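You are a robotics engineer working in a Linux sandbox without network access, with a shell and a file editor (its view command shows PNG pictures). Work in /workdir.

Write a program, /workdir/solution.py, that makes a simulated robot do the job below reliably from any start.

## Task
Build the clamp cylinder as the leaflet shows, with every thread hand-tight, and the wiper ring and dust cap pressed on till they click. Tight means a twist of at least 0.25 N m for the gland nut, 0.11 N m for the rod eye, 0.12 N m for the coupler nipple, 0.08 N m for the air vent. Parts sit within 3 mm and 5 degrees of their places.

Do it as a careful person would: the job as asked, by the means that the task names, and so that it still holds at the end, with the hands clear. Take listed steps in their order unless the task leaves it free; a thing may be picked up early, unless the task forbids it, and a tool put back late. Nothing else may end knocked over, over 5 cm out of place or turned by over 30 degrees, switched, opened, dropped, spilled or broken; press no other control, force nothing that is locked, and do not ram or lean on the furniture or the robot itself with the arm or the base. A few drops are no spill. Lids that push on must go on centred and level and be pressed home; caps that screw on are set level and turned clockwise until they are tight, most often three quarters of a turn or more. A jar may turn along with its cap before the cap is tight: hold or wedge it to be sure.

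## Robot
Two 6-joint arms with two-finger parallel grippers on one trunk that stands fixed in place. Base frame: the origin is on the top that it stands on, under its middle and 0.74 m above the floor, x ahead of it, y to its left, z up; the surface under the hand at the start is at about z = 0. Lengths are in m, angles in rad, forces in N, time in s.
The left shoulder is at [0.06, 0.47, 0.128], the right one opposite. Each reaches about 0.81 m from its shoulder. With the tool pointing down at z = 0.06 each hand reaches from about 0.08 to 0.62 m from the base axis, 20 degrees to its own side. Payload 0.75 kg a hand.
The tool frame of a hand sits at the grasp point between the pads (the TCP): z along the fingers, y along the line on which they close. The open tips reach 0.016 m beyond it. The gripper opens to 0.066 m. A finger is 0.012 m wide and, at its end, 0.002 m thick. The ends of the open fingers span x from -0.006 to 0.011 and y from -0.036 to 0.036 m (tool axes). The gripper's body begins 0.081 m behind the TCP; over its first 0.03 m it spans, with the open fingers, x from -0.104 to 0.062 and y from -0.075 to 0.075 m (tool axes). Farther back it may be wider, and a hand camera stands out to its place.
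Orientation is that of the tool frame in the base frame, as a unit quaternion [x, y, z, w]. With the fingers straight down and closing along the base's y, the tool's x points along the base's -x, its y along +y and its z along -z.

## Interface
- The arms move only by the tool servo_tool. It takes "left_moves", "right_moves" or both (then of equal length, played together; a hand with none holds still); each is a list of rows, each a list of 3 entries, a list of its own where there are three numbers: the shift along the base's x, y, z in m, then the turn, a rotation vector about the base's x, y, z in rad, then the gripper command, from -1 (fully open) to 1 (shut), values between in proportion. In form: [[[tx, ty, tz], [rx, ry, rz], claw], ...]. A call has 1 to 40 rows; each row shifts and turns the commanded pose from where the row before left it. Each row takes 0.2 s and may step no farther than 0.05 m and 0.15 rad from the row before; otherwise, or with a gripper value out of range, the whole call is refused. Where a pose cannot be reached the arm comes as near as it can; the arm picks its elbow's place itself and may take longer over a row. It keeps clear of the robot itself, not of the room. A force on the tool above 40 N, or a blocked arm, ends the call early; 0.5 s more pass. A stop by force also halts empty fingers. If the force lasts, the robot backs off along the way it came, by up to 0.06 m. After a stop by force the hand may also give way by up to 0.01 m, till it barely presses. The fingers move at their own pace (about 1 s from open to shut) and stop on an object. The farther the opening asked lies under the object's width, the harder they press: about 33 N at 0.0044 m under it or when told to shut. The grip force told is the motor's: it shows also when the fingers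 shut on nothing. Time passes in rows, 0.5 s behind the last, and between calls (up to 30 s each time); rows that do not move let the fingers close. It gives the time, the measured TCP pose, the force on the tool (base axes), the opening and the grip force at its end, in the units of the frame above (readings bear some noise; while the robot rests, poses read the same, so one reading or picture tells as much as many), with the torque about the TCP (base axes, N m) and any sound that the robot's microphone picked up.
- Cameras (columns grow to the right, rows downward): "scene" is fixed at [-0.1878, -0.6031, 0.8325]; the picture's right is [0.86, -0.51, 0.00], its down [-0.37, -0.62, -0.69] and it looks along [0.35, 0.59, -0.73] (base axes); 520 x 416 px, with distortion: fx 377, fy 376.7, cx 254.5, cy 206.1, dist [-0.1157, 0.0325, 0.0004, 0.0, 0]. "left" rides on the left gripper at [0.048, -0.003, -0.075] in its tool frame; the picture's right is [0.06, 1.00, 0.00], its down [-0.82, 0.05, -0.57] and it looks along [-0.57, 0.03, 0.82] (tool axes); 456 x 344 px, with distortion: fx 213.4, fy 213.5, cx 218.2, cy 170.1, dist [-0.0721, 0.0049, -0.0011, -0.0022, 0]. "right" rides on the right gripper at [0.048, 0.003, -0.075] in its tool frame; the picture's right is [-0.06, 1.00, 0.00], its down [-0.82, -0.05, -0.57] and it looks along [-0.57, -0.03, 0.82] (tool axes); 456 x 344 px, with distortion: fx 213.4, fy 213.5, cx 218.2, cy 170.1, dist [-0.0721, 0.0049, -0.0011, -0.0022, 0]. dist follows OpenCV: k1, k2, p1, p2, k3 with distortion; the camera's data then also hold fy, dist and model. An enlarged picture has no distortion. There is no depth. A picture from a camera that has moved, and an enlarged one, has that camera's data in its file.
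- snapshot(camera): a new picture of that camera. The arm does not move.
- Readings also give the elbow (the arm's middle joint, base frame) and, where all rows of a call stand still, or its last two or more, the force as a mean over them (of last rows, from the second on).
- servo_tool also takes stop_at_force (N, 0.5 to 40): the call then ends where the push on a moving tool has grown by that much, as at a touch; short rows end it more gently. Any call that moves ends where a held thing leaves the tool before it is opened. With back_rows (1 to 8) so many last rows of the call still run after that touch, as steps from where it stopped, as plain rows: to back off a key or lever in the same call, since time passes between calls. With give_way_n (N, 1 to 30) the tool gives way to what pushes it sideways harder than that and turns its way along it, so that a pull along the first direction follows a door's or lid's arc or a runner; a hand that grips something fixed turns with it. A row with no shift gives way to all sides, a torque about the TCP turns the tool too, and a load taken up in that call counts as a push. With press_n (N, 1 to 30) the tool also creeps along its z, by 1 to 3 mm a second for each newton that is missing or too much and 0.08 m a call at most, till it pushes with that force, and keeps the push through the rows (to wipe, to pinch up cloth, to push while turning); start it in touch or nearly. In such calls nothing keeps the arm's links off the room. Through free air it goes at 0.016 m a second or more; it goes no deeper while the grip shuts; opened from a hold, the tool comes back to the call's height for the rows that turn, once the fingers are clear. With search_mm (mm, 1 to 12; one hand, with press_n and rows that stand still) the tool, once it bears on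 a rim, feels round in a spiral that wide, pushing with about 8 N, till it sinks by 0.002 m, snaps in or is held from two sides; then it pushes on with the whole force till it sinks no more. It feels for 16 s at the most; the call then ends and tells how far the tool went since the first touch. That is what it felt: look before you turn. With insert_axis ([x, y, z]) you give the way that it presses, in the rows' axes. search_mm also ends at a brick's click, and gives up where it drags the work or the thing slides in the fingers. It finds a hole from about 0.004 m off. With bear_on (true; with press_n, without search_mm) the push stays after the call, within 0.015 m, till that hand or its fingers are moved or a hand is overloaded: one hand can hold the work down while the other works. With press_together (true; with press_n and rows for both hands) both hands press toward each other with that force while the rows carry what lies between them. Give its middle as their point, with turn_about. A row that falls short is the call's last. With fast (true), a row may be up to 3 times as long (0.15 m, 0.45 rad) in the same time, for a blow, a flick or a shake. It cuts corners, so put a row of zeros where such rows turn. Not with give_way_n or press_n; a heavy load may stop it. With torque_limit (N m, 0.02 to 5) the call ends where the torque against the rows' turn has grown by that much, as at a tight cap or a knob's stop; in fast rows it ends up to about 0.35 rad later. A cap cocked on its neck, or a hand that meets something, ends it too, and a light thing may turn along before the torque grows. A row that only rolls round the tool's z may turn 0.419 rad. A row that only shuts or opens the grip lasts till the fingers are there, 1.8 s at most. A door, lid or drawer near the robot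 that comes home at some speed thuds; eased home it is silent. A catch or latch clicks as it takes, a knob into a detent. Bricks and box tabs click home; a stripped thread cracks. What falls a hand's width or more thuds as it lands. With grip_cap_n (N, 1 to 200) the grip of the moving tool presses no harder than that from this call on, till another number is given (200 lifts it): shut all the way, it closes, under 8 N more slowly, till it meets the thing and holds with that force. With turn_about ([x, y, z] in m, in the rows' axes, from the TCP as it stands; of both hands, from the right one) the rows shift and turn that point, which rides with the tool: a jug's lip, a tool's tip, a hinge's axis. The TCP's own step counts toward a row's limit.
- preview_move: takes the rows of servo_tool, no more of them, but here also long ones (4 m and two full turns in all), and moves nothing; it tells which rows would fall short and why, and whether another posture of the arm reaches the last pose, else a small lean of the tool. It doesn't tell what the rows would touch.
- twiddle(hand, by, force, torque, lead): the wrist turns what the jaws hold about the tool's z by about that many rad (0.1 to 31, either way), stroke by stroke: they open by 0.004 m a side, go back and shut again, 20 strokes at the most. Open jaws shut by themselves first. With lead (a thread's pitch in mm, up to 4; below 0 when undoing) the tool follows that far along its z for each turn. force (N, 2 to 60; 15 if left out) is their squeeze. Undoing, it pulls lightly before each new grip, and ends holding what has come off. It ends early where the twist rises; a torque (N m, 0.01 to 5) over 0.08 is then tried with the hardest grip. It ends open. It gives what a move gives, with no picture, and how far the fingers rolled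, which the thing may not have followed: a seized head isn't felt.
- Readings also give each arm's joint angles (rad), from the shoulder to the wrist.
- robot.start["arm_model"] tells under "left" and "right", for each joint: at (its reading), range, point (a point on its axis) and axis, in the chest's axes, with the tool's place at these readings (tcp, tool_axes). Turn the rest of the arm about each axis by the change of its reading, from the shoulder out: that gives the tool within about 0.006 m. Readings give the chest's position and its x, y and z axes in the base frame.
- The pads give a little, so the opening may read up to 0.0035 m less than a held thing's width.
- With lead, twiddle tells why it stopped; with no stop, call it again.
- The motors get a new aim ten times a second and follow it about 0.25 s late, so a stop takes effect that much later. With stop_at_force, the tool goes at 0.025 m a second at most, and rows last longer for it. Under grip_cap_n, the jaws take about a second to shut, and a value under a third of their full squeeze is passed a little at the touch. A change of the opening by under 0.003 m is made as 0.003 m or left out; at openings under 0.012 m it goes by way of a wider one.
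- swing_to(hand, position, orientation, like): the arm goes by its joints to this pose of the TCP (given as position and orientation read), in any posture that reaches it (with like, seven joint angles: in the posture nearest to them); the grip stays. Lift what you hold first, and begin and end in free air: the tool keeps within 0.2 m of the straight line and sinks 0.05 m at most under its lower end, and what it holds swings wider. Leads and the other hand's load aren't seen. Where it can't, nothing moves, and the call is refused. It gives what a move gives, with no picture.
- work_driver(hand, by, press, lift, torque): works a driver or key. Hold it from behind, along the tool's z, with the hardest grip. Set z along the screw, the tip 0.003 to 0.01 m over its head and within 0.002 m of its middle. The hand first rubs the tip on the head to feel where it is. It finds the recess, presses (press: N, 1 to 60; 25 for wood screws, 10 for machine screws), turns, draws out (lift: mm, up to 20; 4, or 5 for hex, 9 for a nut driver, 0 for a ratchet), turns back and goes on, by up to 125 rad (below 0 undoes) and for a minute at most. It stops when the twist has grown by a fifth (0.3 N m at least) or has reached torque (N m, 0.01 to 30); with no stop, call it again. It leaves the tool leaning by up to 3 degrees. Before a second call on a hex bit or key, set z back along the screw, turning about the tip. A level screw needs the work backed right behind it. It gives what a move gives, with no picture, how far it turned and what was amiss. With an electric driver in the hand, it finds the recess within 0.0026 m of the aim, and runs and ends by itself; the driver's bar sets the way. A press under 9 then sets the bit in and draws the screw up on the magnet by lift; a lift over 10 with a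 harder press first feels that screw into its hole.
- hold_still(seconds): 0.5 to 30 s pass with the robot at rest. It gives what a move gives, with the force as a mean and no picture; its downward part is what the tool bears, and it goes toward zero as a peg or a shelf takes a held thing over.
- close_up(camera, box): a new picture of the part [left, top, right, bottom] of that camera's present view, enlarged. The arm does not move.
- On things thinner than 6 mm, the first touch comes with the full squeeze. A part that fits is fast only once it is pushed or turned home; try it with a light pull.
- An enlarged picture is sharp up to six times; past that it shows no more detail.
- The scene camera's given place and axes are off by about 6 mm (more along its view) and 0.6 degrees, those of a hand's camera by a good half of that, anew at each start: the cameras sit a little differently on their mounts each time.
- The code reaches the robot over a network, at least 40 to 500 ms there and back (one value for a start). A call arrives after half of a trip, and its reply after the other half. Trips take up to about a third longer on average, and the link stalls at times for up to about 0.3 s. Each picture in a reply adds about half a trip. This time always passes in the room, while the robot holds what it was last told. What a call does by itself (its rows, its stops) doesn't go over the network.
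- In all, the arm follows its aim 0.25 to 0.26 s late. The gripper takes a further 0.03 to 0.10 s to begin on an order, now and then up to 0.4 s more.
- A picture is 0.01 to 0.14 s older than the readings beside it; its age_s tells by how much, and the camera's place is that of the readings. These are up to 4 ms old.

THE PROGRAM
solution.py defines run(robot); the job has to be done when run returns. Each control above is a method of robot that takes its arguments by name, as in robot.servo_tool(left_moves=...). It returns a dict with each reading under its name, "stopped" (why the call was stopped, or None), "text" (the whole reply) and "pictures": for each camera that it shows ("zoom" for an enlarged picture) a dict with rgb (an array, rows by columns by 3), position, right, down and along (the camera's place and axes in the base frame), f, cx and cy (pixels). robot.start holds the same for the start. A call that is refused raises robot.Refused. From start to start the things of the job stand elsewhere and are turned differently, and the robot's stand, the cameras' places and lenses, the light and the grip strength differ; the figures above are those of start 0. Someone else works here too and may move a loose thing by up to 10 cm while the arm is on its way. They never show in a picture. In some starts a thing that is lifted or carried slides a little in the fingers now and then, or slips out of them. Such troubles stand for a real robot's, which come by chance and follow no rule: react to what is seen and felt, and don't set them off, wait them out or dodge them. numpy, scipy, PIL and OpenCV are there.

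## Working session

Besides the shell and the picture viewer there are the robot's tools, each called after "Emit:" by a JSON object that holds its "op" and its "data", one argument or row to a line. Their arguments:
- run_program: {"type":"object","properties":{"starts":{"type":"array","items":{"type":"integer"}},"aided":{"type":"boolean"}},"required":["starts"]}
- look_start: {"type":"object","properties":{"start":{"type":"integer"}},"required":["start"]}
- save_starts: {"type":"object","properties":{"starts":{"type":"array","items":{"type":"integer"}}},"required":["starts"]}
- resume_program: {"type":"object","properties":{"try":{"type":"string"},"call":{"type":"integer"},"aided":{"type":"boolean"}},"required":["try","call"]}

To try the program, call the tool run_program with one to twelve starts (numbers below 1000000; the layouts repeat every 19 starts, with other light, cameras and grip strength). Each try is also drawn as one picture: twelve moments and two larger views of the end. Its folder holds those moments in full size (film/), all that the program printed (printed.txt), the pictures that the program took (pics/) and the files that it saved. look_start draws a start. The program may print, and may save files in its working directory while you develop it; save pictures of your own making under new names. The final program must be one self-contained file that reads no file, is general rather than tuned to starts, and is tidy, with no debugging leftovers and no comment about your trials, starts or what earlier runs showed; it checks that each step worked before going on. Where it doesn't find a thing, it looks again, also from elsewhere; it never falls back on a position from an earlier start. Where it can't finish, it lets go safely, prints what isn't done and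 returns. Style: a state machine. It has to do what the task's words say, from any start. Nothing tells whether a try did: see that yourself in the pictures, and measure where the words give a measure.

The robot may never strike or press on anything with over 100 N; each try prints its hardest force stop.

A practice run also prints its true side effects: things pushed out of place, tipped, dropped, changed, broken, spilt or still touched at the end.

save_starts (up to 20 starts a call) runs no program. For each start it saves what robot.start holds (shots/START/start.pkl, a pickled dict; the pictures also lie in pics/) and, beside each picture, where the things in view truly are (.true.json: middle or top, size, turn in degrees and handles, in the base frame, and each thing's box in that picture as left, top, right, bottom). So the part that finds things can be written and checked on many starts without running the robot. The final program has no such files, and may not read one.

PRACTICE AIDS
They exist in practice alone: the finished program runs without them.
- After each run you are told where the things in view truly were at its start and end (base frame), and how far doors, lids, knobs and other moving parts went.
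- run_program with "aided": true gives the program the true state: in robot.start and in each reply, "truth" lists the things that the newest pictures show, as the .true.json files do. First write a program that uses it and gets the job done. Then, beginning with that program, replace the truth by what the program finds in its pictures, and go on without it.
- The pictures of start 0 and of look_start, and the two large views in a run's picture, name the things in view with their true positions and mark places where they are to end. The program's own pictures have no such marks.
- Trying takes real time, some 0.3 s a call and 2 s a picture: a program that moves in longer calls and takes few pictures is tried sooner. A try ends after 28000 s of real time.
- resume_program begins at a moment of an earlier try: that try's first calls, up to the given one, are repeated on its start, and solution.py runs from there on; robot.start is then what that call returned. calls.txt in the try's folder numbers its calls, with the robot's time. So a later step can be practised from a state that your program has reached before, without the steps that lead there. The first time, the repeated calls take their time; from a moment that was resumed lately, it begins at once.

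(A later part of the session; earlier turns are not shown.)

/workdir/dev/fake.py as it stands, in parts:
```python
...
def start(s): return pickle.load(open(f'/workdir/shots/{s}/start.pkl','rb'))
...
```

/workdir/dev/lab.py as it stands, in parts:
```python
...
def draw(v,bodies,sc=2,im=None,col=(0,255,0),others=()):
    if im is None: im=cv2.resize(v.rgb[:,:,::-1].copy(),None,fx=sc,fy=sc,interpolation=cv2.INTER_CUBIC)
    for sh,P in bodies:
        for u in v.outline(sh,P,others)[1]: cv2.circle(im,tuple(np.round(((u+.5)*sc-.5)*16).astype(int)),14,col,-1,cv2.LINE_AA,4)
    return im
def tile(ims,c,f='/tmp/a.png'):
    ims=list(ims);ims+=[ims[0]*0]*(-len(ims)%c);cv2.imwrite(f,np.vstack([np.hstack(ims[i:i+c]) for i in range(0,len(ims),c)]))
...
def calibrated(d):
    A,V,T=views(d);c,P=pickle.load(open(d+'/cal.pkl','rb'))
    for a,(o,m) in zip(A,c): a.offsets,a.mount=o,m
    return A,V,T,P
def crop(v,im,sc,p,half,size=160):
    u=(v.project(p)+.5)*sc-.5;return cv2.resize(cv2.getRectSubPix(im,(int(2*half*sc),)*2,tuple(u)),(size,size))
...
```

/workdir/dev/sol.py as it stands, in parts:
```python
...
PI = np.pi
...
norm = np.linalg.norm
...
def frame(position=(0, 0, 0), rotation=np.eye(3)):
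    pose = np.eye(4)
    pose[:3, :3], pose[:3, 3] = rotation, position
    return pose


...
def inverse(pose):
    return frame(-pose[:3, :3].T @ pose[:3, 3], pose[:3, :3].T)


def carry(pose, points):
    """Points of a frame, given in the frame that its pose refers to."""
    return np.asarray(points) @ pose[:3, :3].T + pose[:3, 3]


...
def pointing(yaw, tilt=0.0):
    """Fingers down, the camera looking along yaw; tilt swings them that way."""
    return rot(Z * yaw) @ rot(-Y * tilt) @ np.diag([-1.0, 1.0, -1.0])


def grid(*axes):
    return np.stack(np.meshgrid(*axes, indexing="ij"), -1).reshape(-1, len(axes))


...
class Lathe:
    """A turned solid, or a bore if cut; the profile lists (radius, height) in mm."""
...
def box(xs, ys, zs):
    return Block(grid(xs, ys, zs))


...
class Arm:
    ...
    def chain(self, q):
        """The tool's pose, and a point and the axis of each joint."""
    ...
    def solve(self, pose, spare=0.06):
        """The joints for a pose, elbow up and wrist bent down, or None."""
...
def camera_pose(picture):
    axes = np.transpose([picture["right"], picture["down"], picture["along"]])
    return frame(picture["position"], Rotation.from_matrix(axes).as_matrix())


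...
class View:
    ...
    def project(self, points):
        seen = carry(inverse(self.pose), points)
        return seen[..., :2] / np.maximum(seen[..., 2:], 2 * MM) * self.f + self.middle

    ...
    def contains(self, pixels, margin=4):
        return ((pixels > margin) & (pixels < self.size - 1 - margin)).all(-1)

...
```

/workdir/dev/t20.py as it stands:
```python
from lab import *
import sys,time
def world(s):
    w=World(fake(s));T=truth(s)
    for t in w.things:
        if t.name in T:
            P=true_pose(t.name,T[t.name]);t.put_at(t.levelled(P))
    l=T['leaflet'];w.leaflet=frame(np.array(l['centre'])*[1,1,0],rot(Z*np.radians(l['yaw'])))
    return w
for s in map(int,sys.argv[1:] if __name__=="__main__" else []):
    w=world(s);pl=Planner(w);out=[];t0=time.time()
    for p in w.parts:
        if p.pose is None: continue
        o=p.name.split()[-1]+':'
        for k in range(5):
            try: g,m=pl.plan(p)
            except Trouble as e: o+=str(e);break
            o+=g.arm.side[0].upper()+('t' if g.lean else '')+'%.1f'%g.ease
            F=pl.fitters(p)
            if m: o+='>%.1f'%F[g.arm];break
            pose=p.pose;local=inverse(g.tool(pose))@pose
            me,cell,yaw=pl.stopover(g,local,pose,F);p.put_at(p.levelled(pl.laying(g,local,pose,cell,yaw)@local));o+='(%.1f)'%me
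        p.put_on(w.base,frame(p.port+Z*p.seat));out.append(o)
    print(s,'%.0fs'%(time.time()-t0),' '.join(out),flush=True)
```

```bash
cd /workdir/dev && cat > t22.py <<'E'
from t20 import *
w=world(0);a=w.arms[0]
print(a.upper,a.fore)
for r in (.13,.15,.17,.2,.25):
  for z in (.02,.06,.1,.2,.31):
    q=a.solve(frame(a.shoulder*[1,1,0]+[0,-r,z],pointing(-PI/2)))
    print(r,z,None if q is None else (q.round(2),mm(a.chain(q)[1][2:4]-a.shoulder*[1,1,0])[:,1:].tolist()))
E
python3 t22.py; ls /workdir/pics | head; ls /workdir/runs/012_start11 /workdir/runs/012_start11/film
```

```text
[0.0595 0.     0.3   ] 0.2999850329599796
0.13 0.02 (array([-1.57, -0.51,  2.81,  0.  ,  0.84,  0.  ]), [[94.3, 419.0], [-130.0, 219.7]])
0.13 0.06 (array([-1.57, -0.65,  2.72,  0.  ,  1.07,  0.  ]), [[133.5, 403.2], [-130.0, 259.7]])
0.13 0.1 (array([-1.57, -0.73,  2.61,  0.  ,  1.26,  0.  ]), [[155.7, 391.3], [-130.0, 299.7]])
0.13 0.2 (array([-1.57, -0.78,  2.3 ,  0.  ,  1.63,  0.  ]), [[169.5, 382.6], [-130.0, 399.7]])
0.13 0.31 (array([-1.57, -0.7 ,  1.88,  0.  ,  1.96,  0.  ]), [[147.6, 395.9], [-130.0, 509.7]])
0.15 0.02 (array([-1.57, -0.42,  2.75,  0.  ,  0.81,  0.  ]), [[67.5, 426.3], [-150.0, 219.7]])
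0.15 0.06 (array([-1.57, -0.55,  2.67,  0.  ,  1.03,  0.  ]), [[107.0, 414.5], [-150.0, 259.7]])
0.15 0.1 (array([-1.57, -0.64,  2.57,  0.  ,  1.21,  0.  ]), [[131.2, 404.3], [-150.0, 299.7]])
0.15 0.2 (array([-1.57, -0.71,  2.26,  0.  ,  1.59,  0.  ]), [[149.9, 394.6], [-150.0, 399.7]])
0.15 0.31 (array([-1.57, -0.64,  1.85,  0.  ,  1.93,  0.  ]), [[130.9, 404.4], [-150.0, 509.7]])
0.17 0.02 (array([-1.57, -0.34,  2.69,  0.  ,  0.79,  0.  ]), [[43.2, 430.8], [-170.0, 219.7]])
0.17 0.06 (array([-1.57, -0.47,  2.61,  0.  ,  1.  ,  0.  ]), [[81.9, 422.7], [-170.0, 259.7]])
0.17 0.1 (array([-1.57, -0.55,  2.52,  0.  ,  1.18,  0.  ]), [[107.2, 414.5], [-170.0, 299.7]])
0.17 0.2 (array([-1.57, -0.63,  2.22,  0.  ,  1.55,  0.  ]), [[129.9, 404.9], [-170.0, 399.7]])
0.17 0.31 (array([-1.57, -0.58,  1.82,  0.  ,  1.9 ,  0.  ]), [[113.6, 412.0], [-170.0, 509.7]])
0.2 0.02 (array([-1.57, -0.23,  2.59,  0.  ,  0.78,  0.  ]), [[10.3, 433.7], [-200.0, 219.7]])
0.2 0.06 (array([-1.57, -0.35,  2.52,  0.  ,  0.97,  0.  ]), [[46.8, 430.3], [-200.0, 259.7]])
0.2 0.1 (array([-1.57, -0.44,  2.44,  0.  ,  1.14,  0.  ]), [[72.5, 425.1], [-200.0, 299.7]])
0.2 0.2 (array([-1.57, -0.53,  2.16,  0.  ,  1.51,  0.  ]), [[99.5, 417.2], [-200.0, 399.7]])
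0.2 0.31 (array([-1.57, -0.48,  1.75,  0.  ,  1.87,  0.  ]), [[86.7, 421.3], [-200.0, 509.7]])
0.25 0.02 (array([-1.57, -0.07,  2.43,  0.  ,  0.79,  0.  ]), [[-37.6, 431.5], [-250.0, 219.7]])
0.25 0.06 (array([-1.57, -0.18,  2.37,  0.  ,  0.95,  0.  ]), [[-5.7, 433.8], [-250.0, 259.7]])
0.25 0.1 (array([-1.57, -0.26,  2.29,  0.  ,  1.11,  0.  ]), [[18.6, 433.3], [-250.0, 299.7]])
0.25 0.2 (array([-1.57, -0.35,  2.03,  0.  ,  1.47,  0.  ]), [[48.5, 430.0], [-250.0, 399.7]])
0.25 0.31 (array([-1.57, -0.33,  1.63,  0.  ,  1.84,  0.  ]), [[39.5, 431.3], [-250.0, 509.7]])
/workdir/runs/012_start11:
cal.pkl
calls.txt
film
film.png
log.pkl
pics
printed.txt
solution.py

/workdir/runs/012_start11/film:
00_0s.png
01_7s.png
02_14s.png
03_20s.png
04_27s.png
05_33s.png
06_47s.png
07_52s.png
08_60s.png
09_66s.png
10_73s.png
11_73s.png
```

```bash
cd /workdir/dev && cat > t23.py <<'E'
from lab import *
ims=[]
for s in (2,6,16,11):
    p=start(s)['pictures']['scene'];C=camera_pose(p);im=cv2.resize(np.array(p['rgb'])[:,:,::-1].copy(),None,fx=1.5,fy=1.5,interpolation=cv2.INTER_CUBIC)
    K=np.array([[p['f'],0,p['cx']],[0,p['fy'],p['cy']],[0,0,1]])
    def pr(P): return (cv2.projectPoints(carry(inverse(C),P),np.zeros(3),np.zeros(3),K,np.array(p['dist'],float))[0][:,0]+.5)*1.5
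    for y,c in((.6,(0,255,0)),(.7,(255,0,0)),(-.6,(0,255,0))):
        for u in pr(np.linspace([-.1,y,0],[.6,y,0],15)): cv2.circle(im,tuple(u.astype(int)),1,c,-1)
    for u in pr(np.linspace([.6,-.6,0],[.6,.6,0],25)): cv2.circle(im,tuple(u.astype(int)),1,(0,255,0),-1)
    ims.append(im)
tile(ims,2)
E
python3 t23.py
```

```text
(no output)
```

View /tmp/a.png

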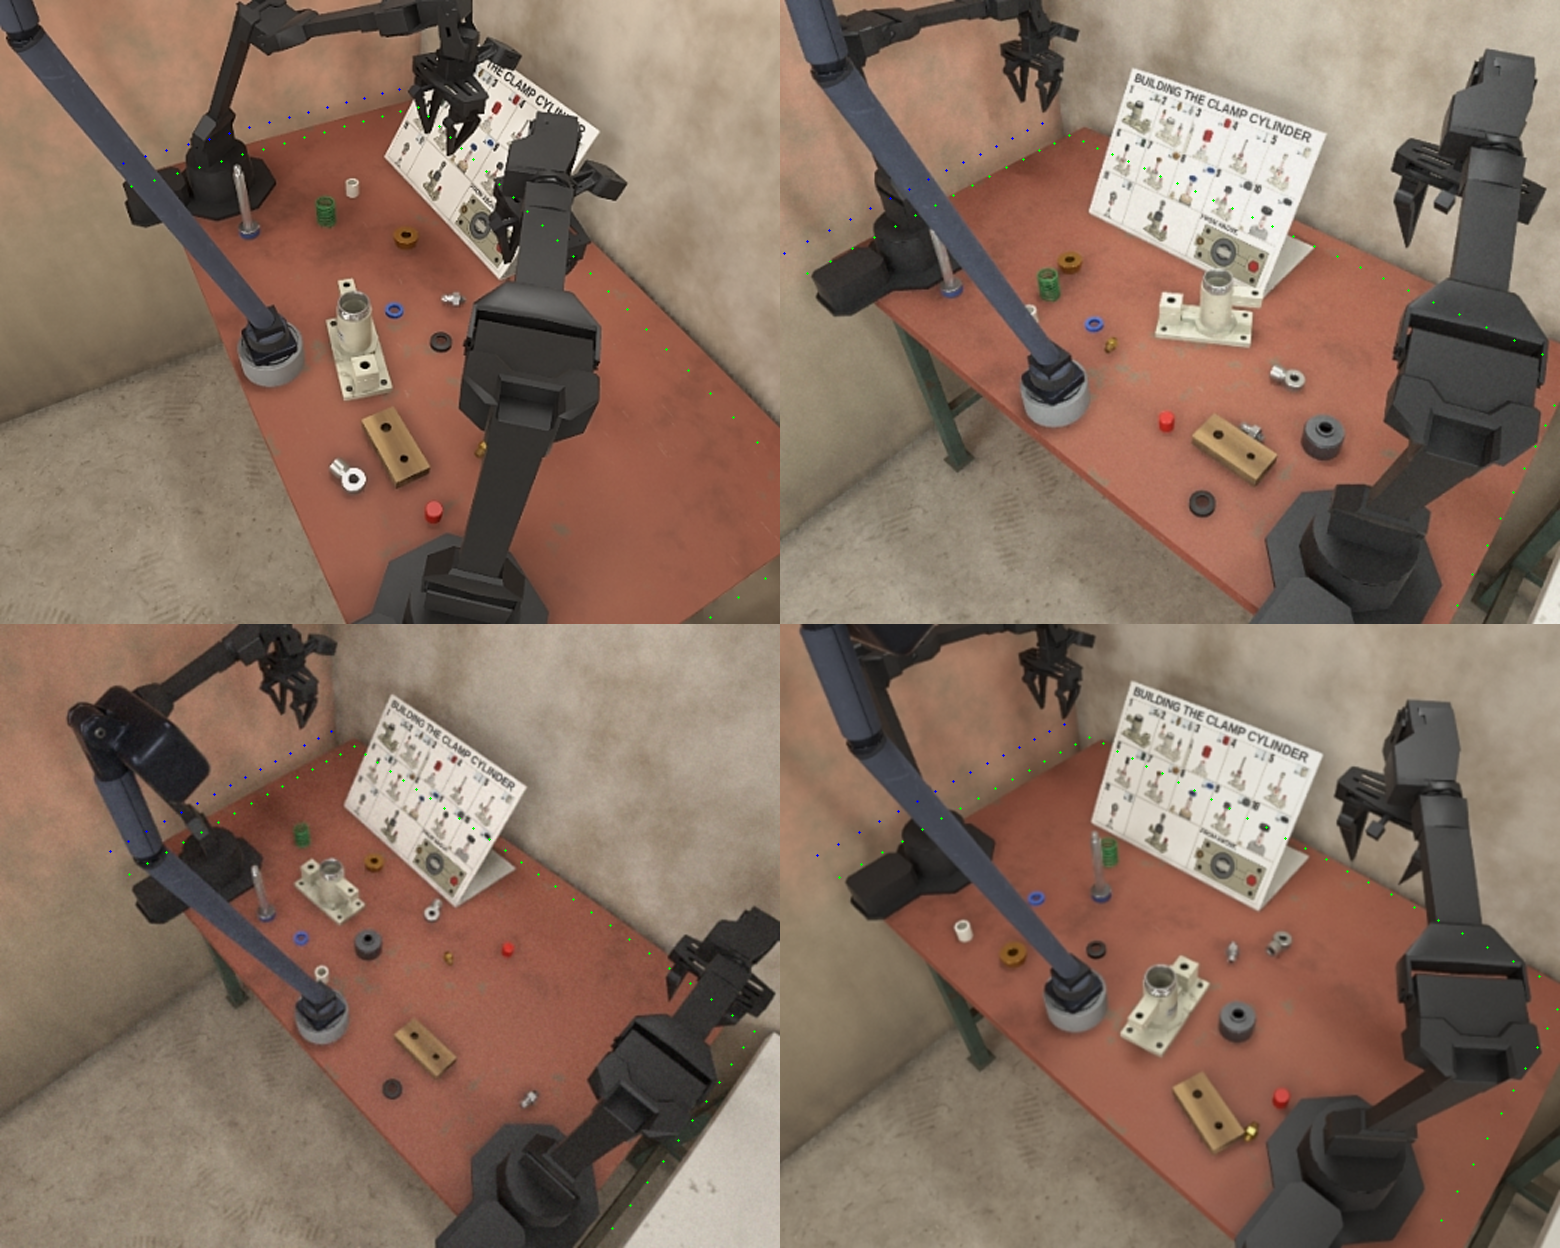

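```bash
cd /workdir/dev && cat > t24.py <<'E'
from lab import *
def cam(s):
    p=start(s)['pictures']['scene'];C=camera_pose(p);K=np.array([[p['f'],0,p['cx']],[0,p['fy'],p['cy']],[0,0,1]]);return p,C,K
def back(s,u,z):
    p,C,K=cam(s);n=cv2.undistortPoints(np.array([[u]],float)/1.5-.5,K,np.array(p['dist'],float))[0,0];r=C[:3,:3]@np.r_[n,1];return (C[:3,3]+r*(z-C[2,3])/r[2]).round(3)
for s,us,es in((2,[(3,422),(205,352)],[(160,165),(400,108)]),(6,[(3,500),(185,425)],[(90,232),(302,128)]),(16,[(3,498),(205,370)],[(200,196),(350,118)]),(11,[(3,507),(175,412)],[(180,185),(310,118)])):
    print(s,[back(s,u,-.74) for u in us],[back(s,u,0) for u in es])
ims=[]
for s in (2,6,16,11):
  p,C,K=cam(s)
  for y in(.47,-.47):
    sc=4;im=cv2.resize(np.array(p['rgb'])[:,:,::-1].copy(),None,fx=sc,fy=sc,interpolation=cv2.INTER_CUBIC);im=(255*(im/255.)**.6).astype(np.uint8)
    def pr(P): return (cv2.projectPoints(carry(inverse(C),P),np.zeros(3),np.zeros(3),K,np.array(p['dist'],float))[0][:,0]+.5)*sc
    a=np.arange(40)*PI/20
    for r,z,c in((.105,0,(0,255,0)),(.06,.08,(255,0,0)),(.07,.17,(0,255,255))):
        for u in pr(np.c_[.06+r*np.cos(a),y+r*np.sin(a),0*a+z]): cv2.circle(im,tuple(u.astype(int)),2,c,-1)
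    h=200 if y>0 else 400
    ims.append(cv2.resize(cv2.getRectSubPix(im,(2*h,2*h),tuple(pr(np.array([[.06,y,.06]]))[0])),(380,380)))
tile(ims[::2]+ims[1::2],4)
E
python3 t24.py
```

```text
2 [array([-0.68 ,  0.745, -0.74 ]), array([-0.057,  0.729, -0.74 ])] [array([-0.027,  0.652,  0.   ]), array([0.557, 0.617, 0.   ])]
6 [array([-0.375,  0.816, -0.74 ]), array([ 0.117,  0.64 , -0.74 ])] [array([0.054, 0.624, 0.   ]), array([0.648, 0.604, 0.   ])]
16 [array([-0.81 ,  0.735, -0.74 ]), array([-0.061,  0.687, -0.74 ])] [array([0.121, 0.641, 0.   ]), array([0.607, 0.625, 0.   ])]
11 [array([-0.534,  0.739, -0.74 ]), array([-0.013,  0.637, -0.74 ])] [array([0.199, 0.598, 0.   ]), array([0.584, 0.582, 0.   ])]
```

View /tmp/a.png

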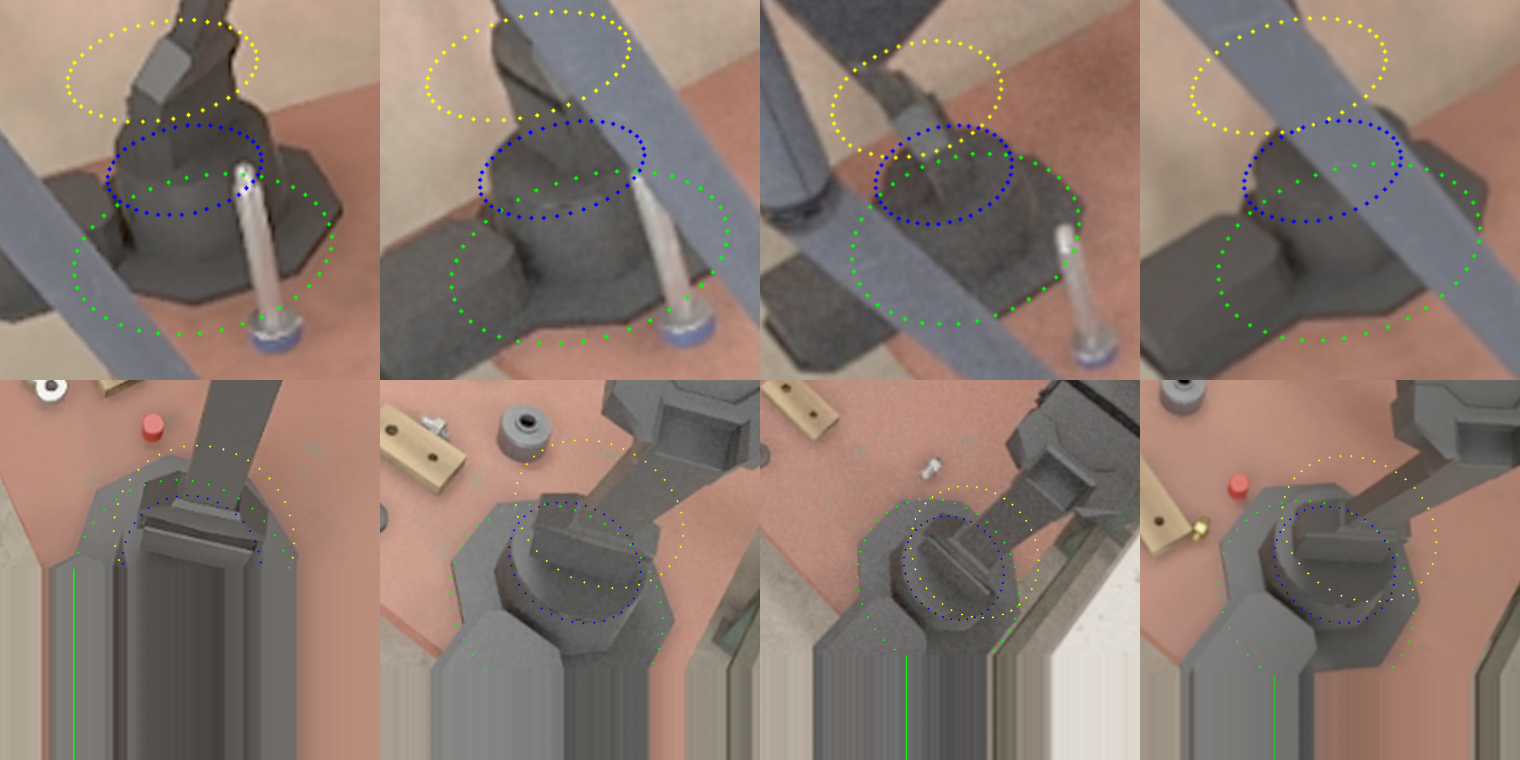

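```bash
cd /workdir/dev && cat > t25.py <<'E'
from lab import *
ims=[]
for s in (2,6,16,11,7,14,15,10):
    p=start(s)['pictures']['scene'];C=camera_pose(p);K=np.array([[p['f'],0,p['cx']],[0,p['fy'],p['cy']],[0,0,1]]);rgb=np.array(p['rgb'])[:,:,::-1].copy()
    row=[]
    for z,xs in((-.74,(-.7,.2)),(0,(-.15,.75))):
        G=grid(np.linspace(.9,.5,200),np.linspace(*xs,380),[z])[:,[1,0,2]]
        u=cv2.projectPoints(carry(inverse(C),G),np.zeros(3),np.zeros(3),K,np.array(p['dist'],float))[0].reshape(200,380,2).astype(np.float32)
        im=cv2.remap(rgb,u,None,cv2.INTER_CUBIC)
        for y in(.6,.65,.7,.75,.8): 
            v=int((.9-y)/.002);im[v,::6]=(0,255,0);cv2.putText(im,str(y),(0,v),0,.35,(0,255,255))
        cv2.putText(im,f'{s} z={z}',(300,12),0,.4,(255,255,255));ims.append(im)
tile(ims,4)
E
python3 t25.py
```

```text
(no output)
```

View /tmp/a.png

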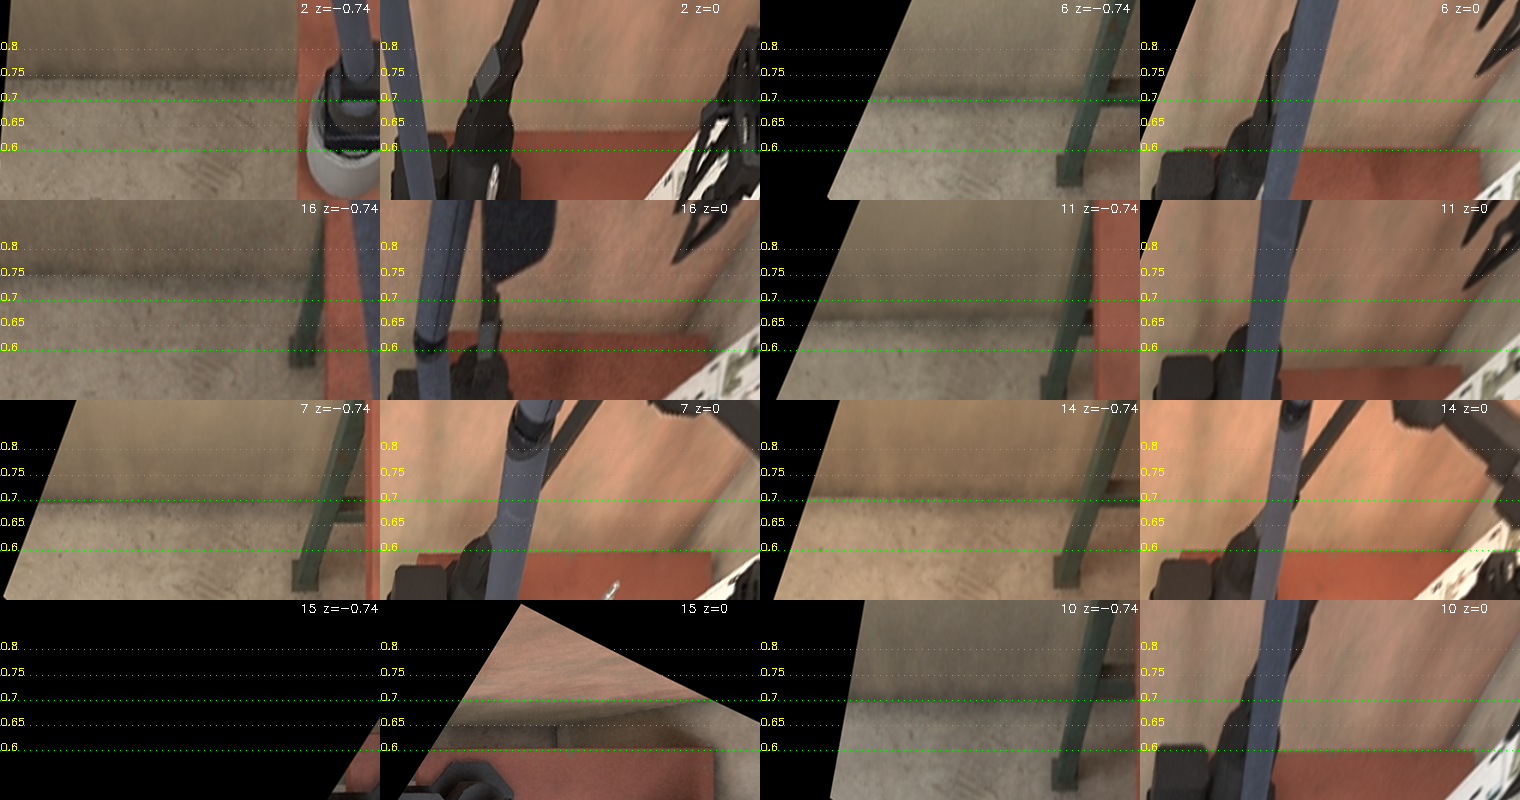

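```bash
cd /workdir/dev && cat > t26.py <<'E'
from lab import *
TR=[Lathe([(52,0),(52,55)],(5,0,0)),Lathe([(34,55),(34,90)],(8,0,0)),Lathe([(22,0),(22,700)],(20,0,30),-Y*.31)]
FT=[Lathe([(103,0),(103,10),(66,10),(66,85),(45,85),(45,155)]),box((-200,-60),(-50,50),(0,72))]
ims=[]
for d in('012_start12','012_start5','012_start11'):
    A,V,T,P=calibrated('../runs/'+d);V=[v for v in V if not v.zoom]
    for tgt,sh,pose in(([0,0,.04],TR,np.eye(4)),([.06,.47,.03],FT,frame([.06,.47,0])),([.06,-.47,.03],FT,frame([.06,-.47,0]))):
        vs=sorted([v for v in V if v.contains(v.project(np.array(tgt)),10)],key=lambda v:norm(v.project(np.array(tgt))-v.middle))
        for v in vs[:2 if sh is TR else 1]:
            v.rgb=(255*(v.rgb/255.)**.6).astype(np.uint8);ims.append(crop(v,draw(v,[(sh,pose)],2),2,np.array(tgt),95,380))
tile(ims,4)
E
python3 t26.py
```

```text
(no output)
```

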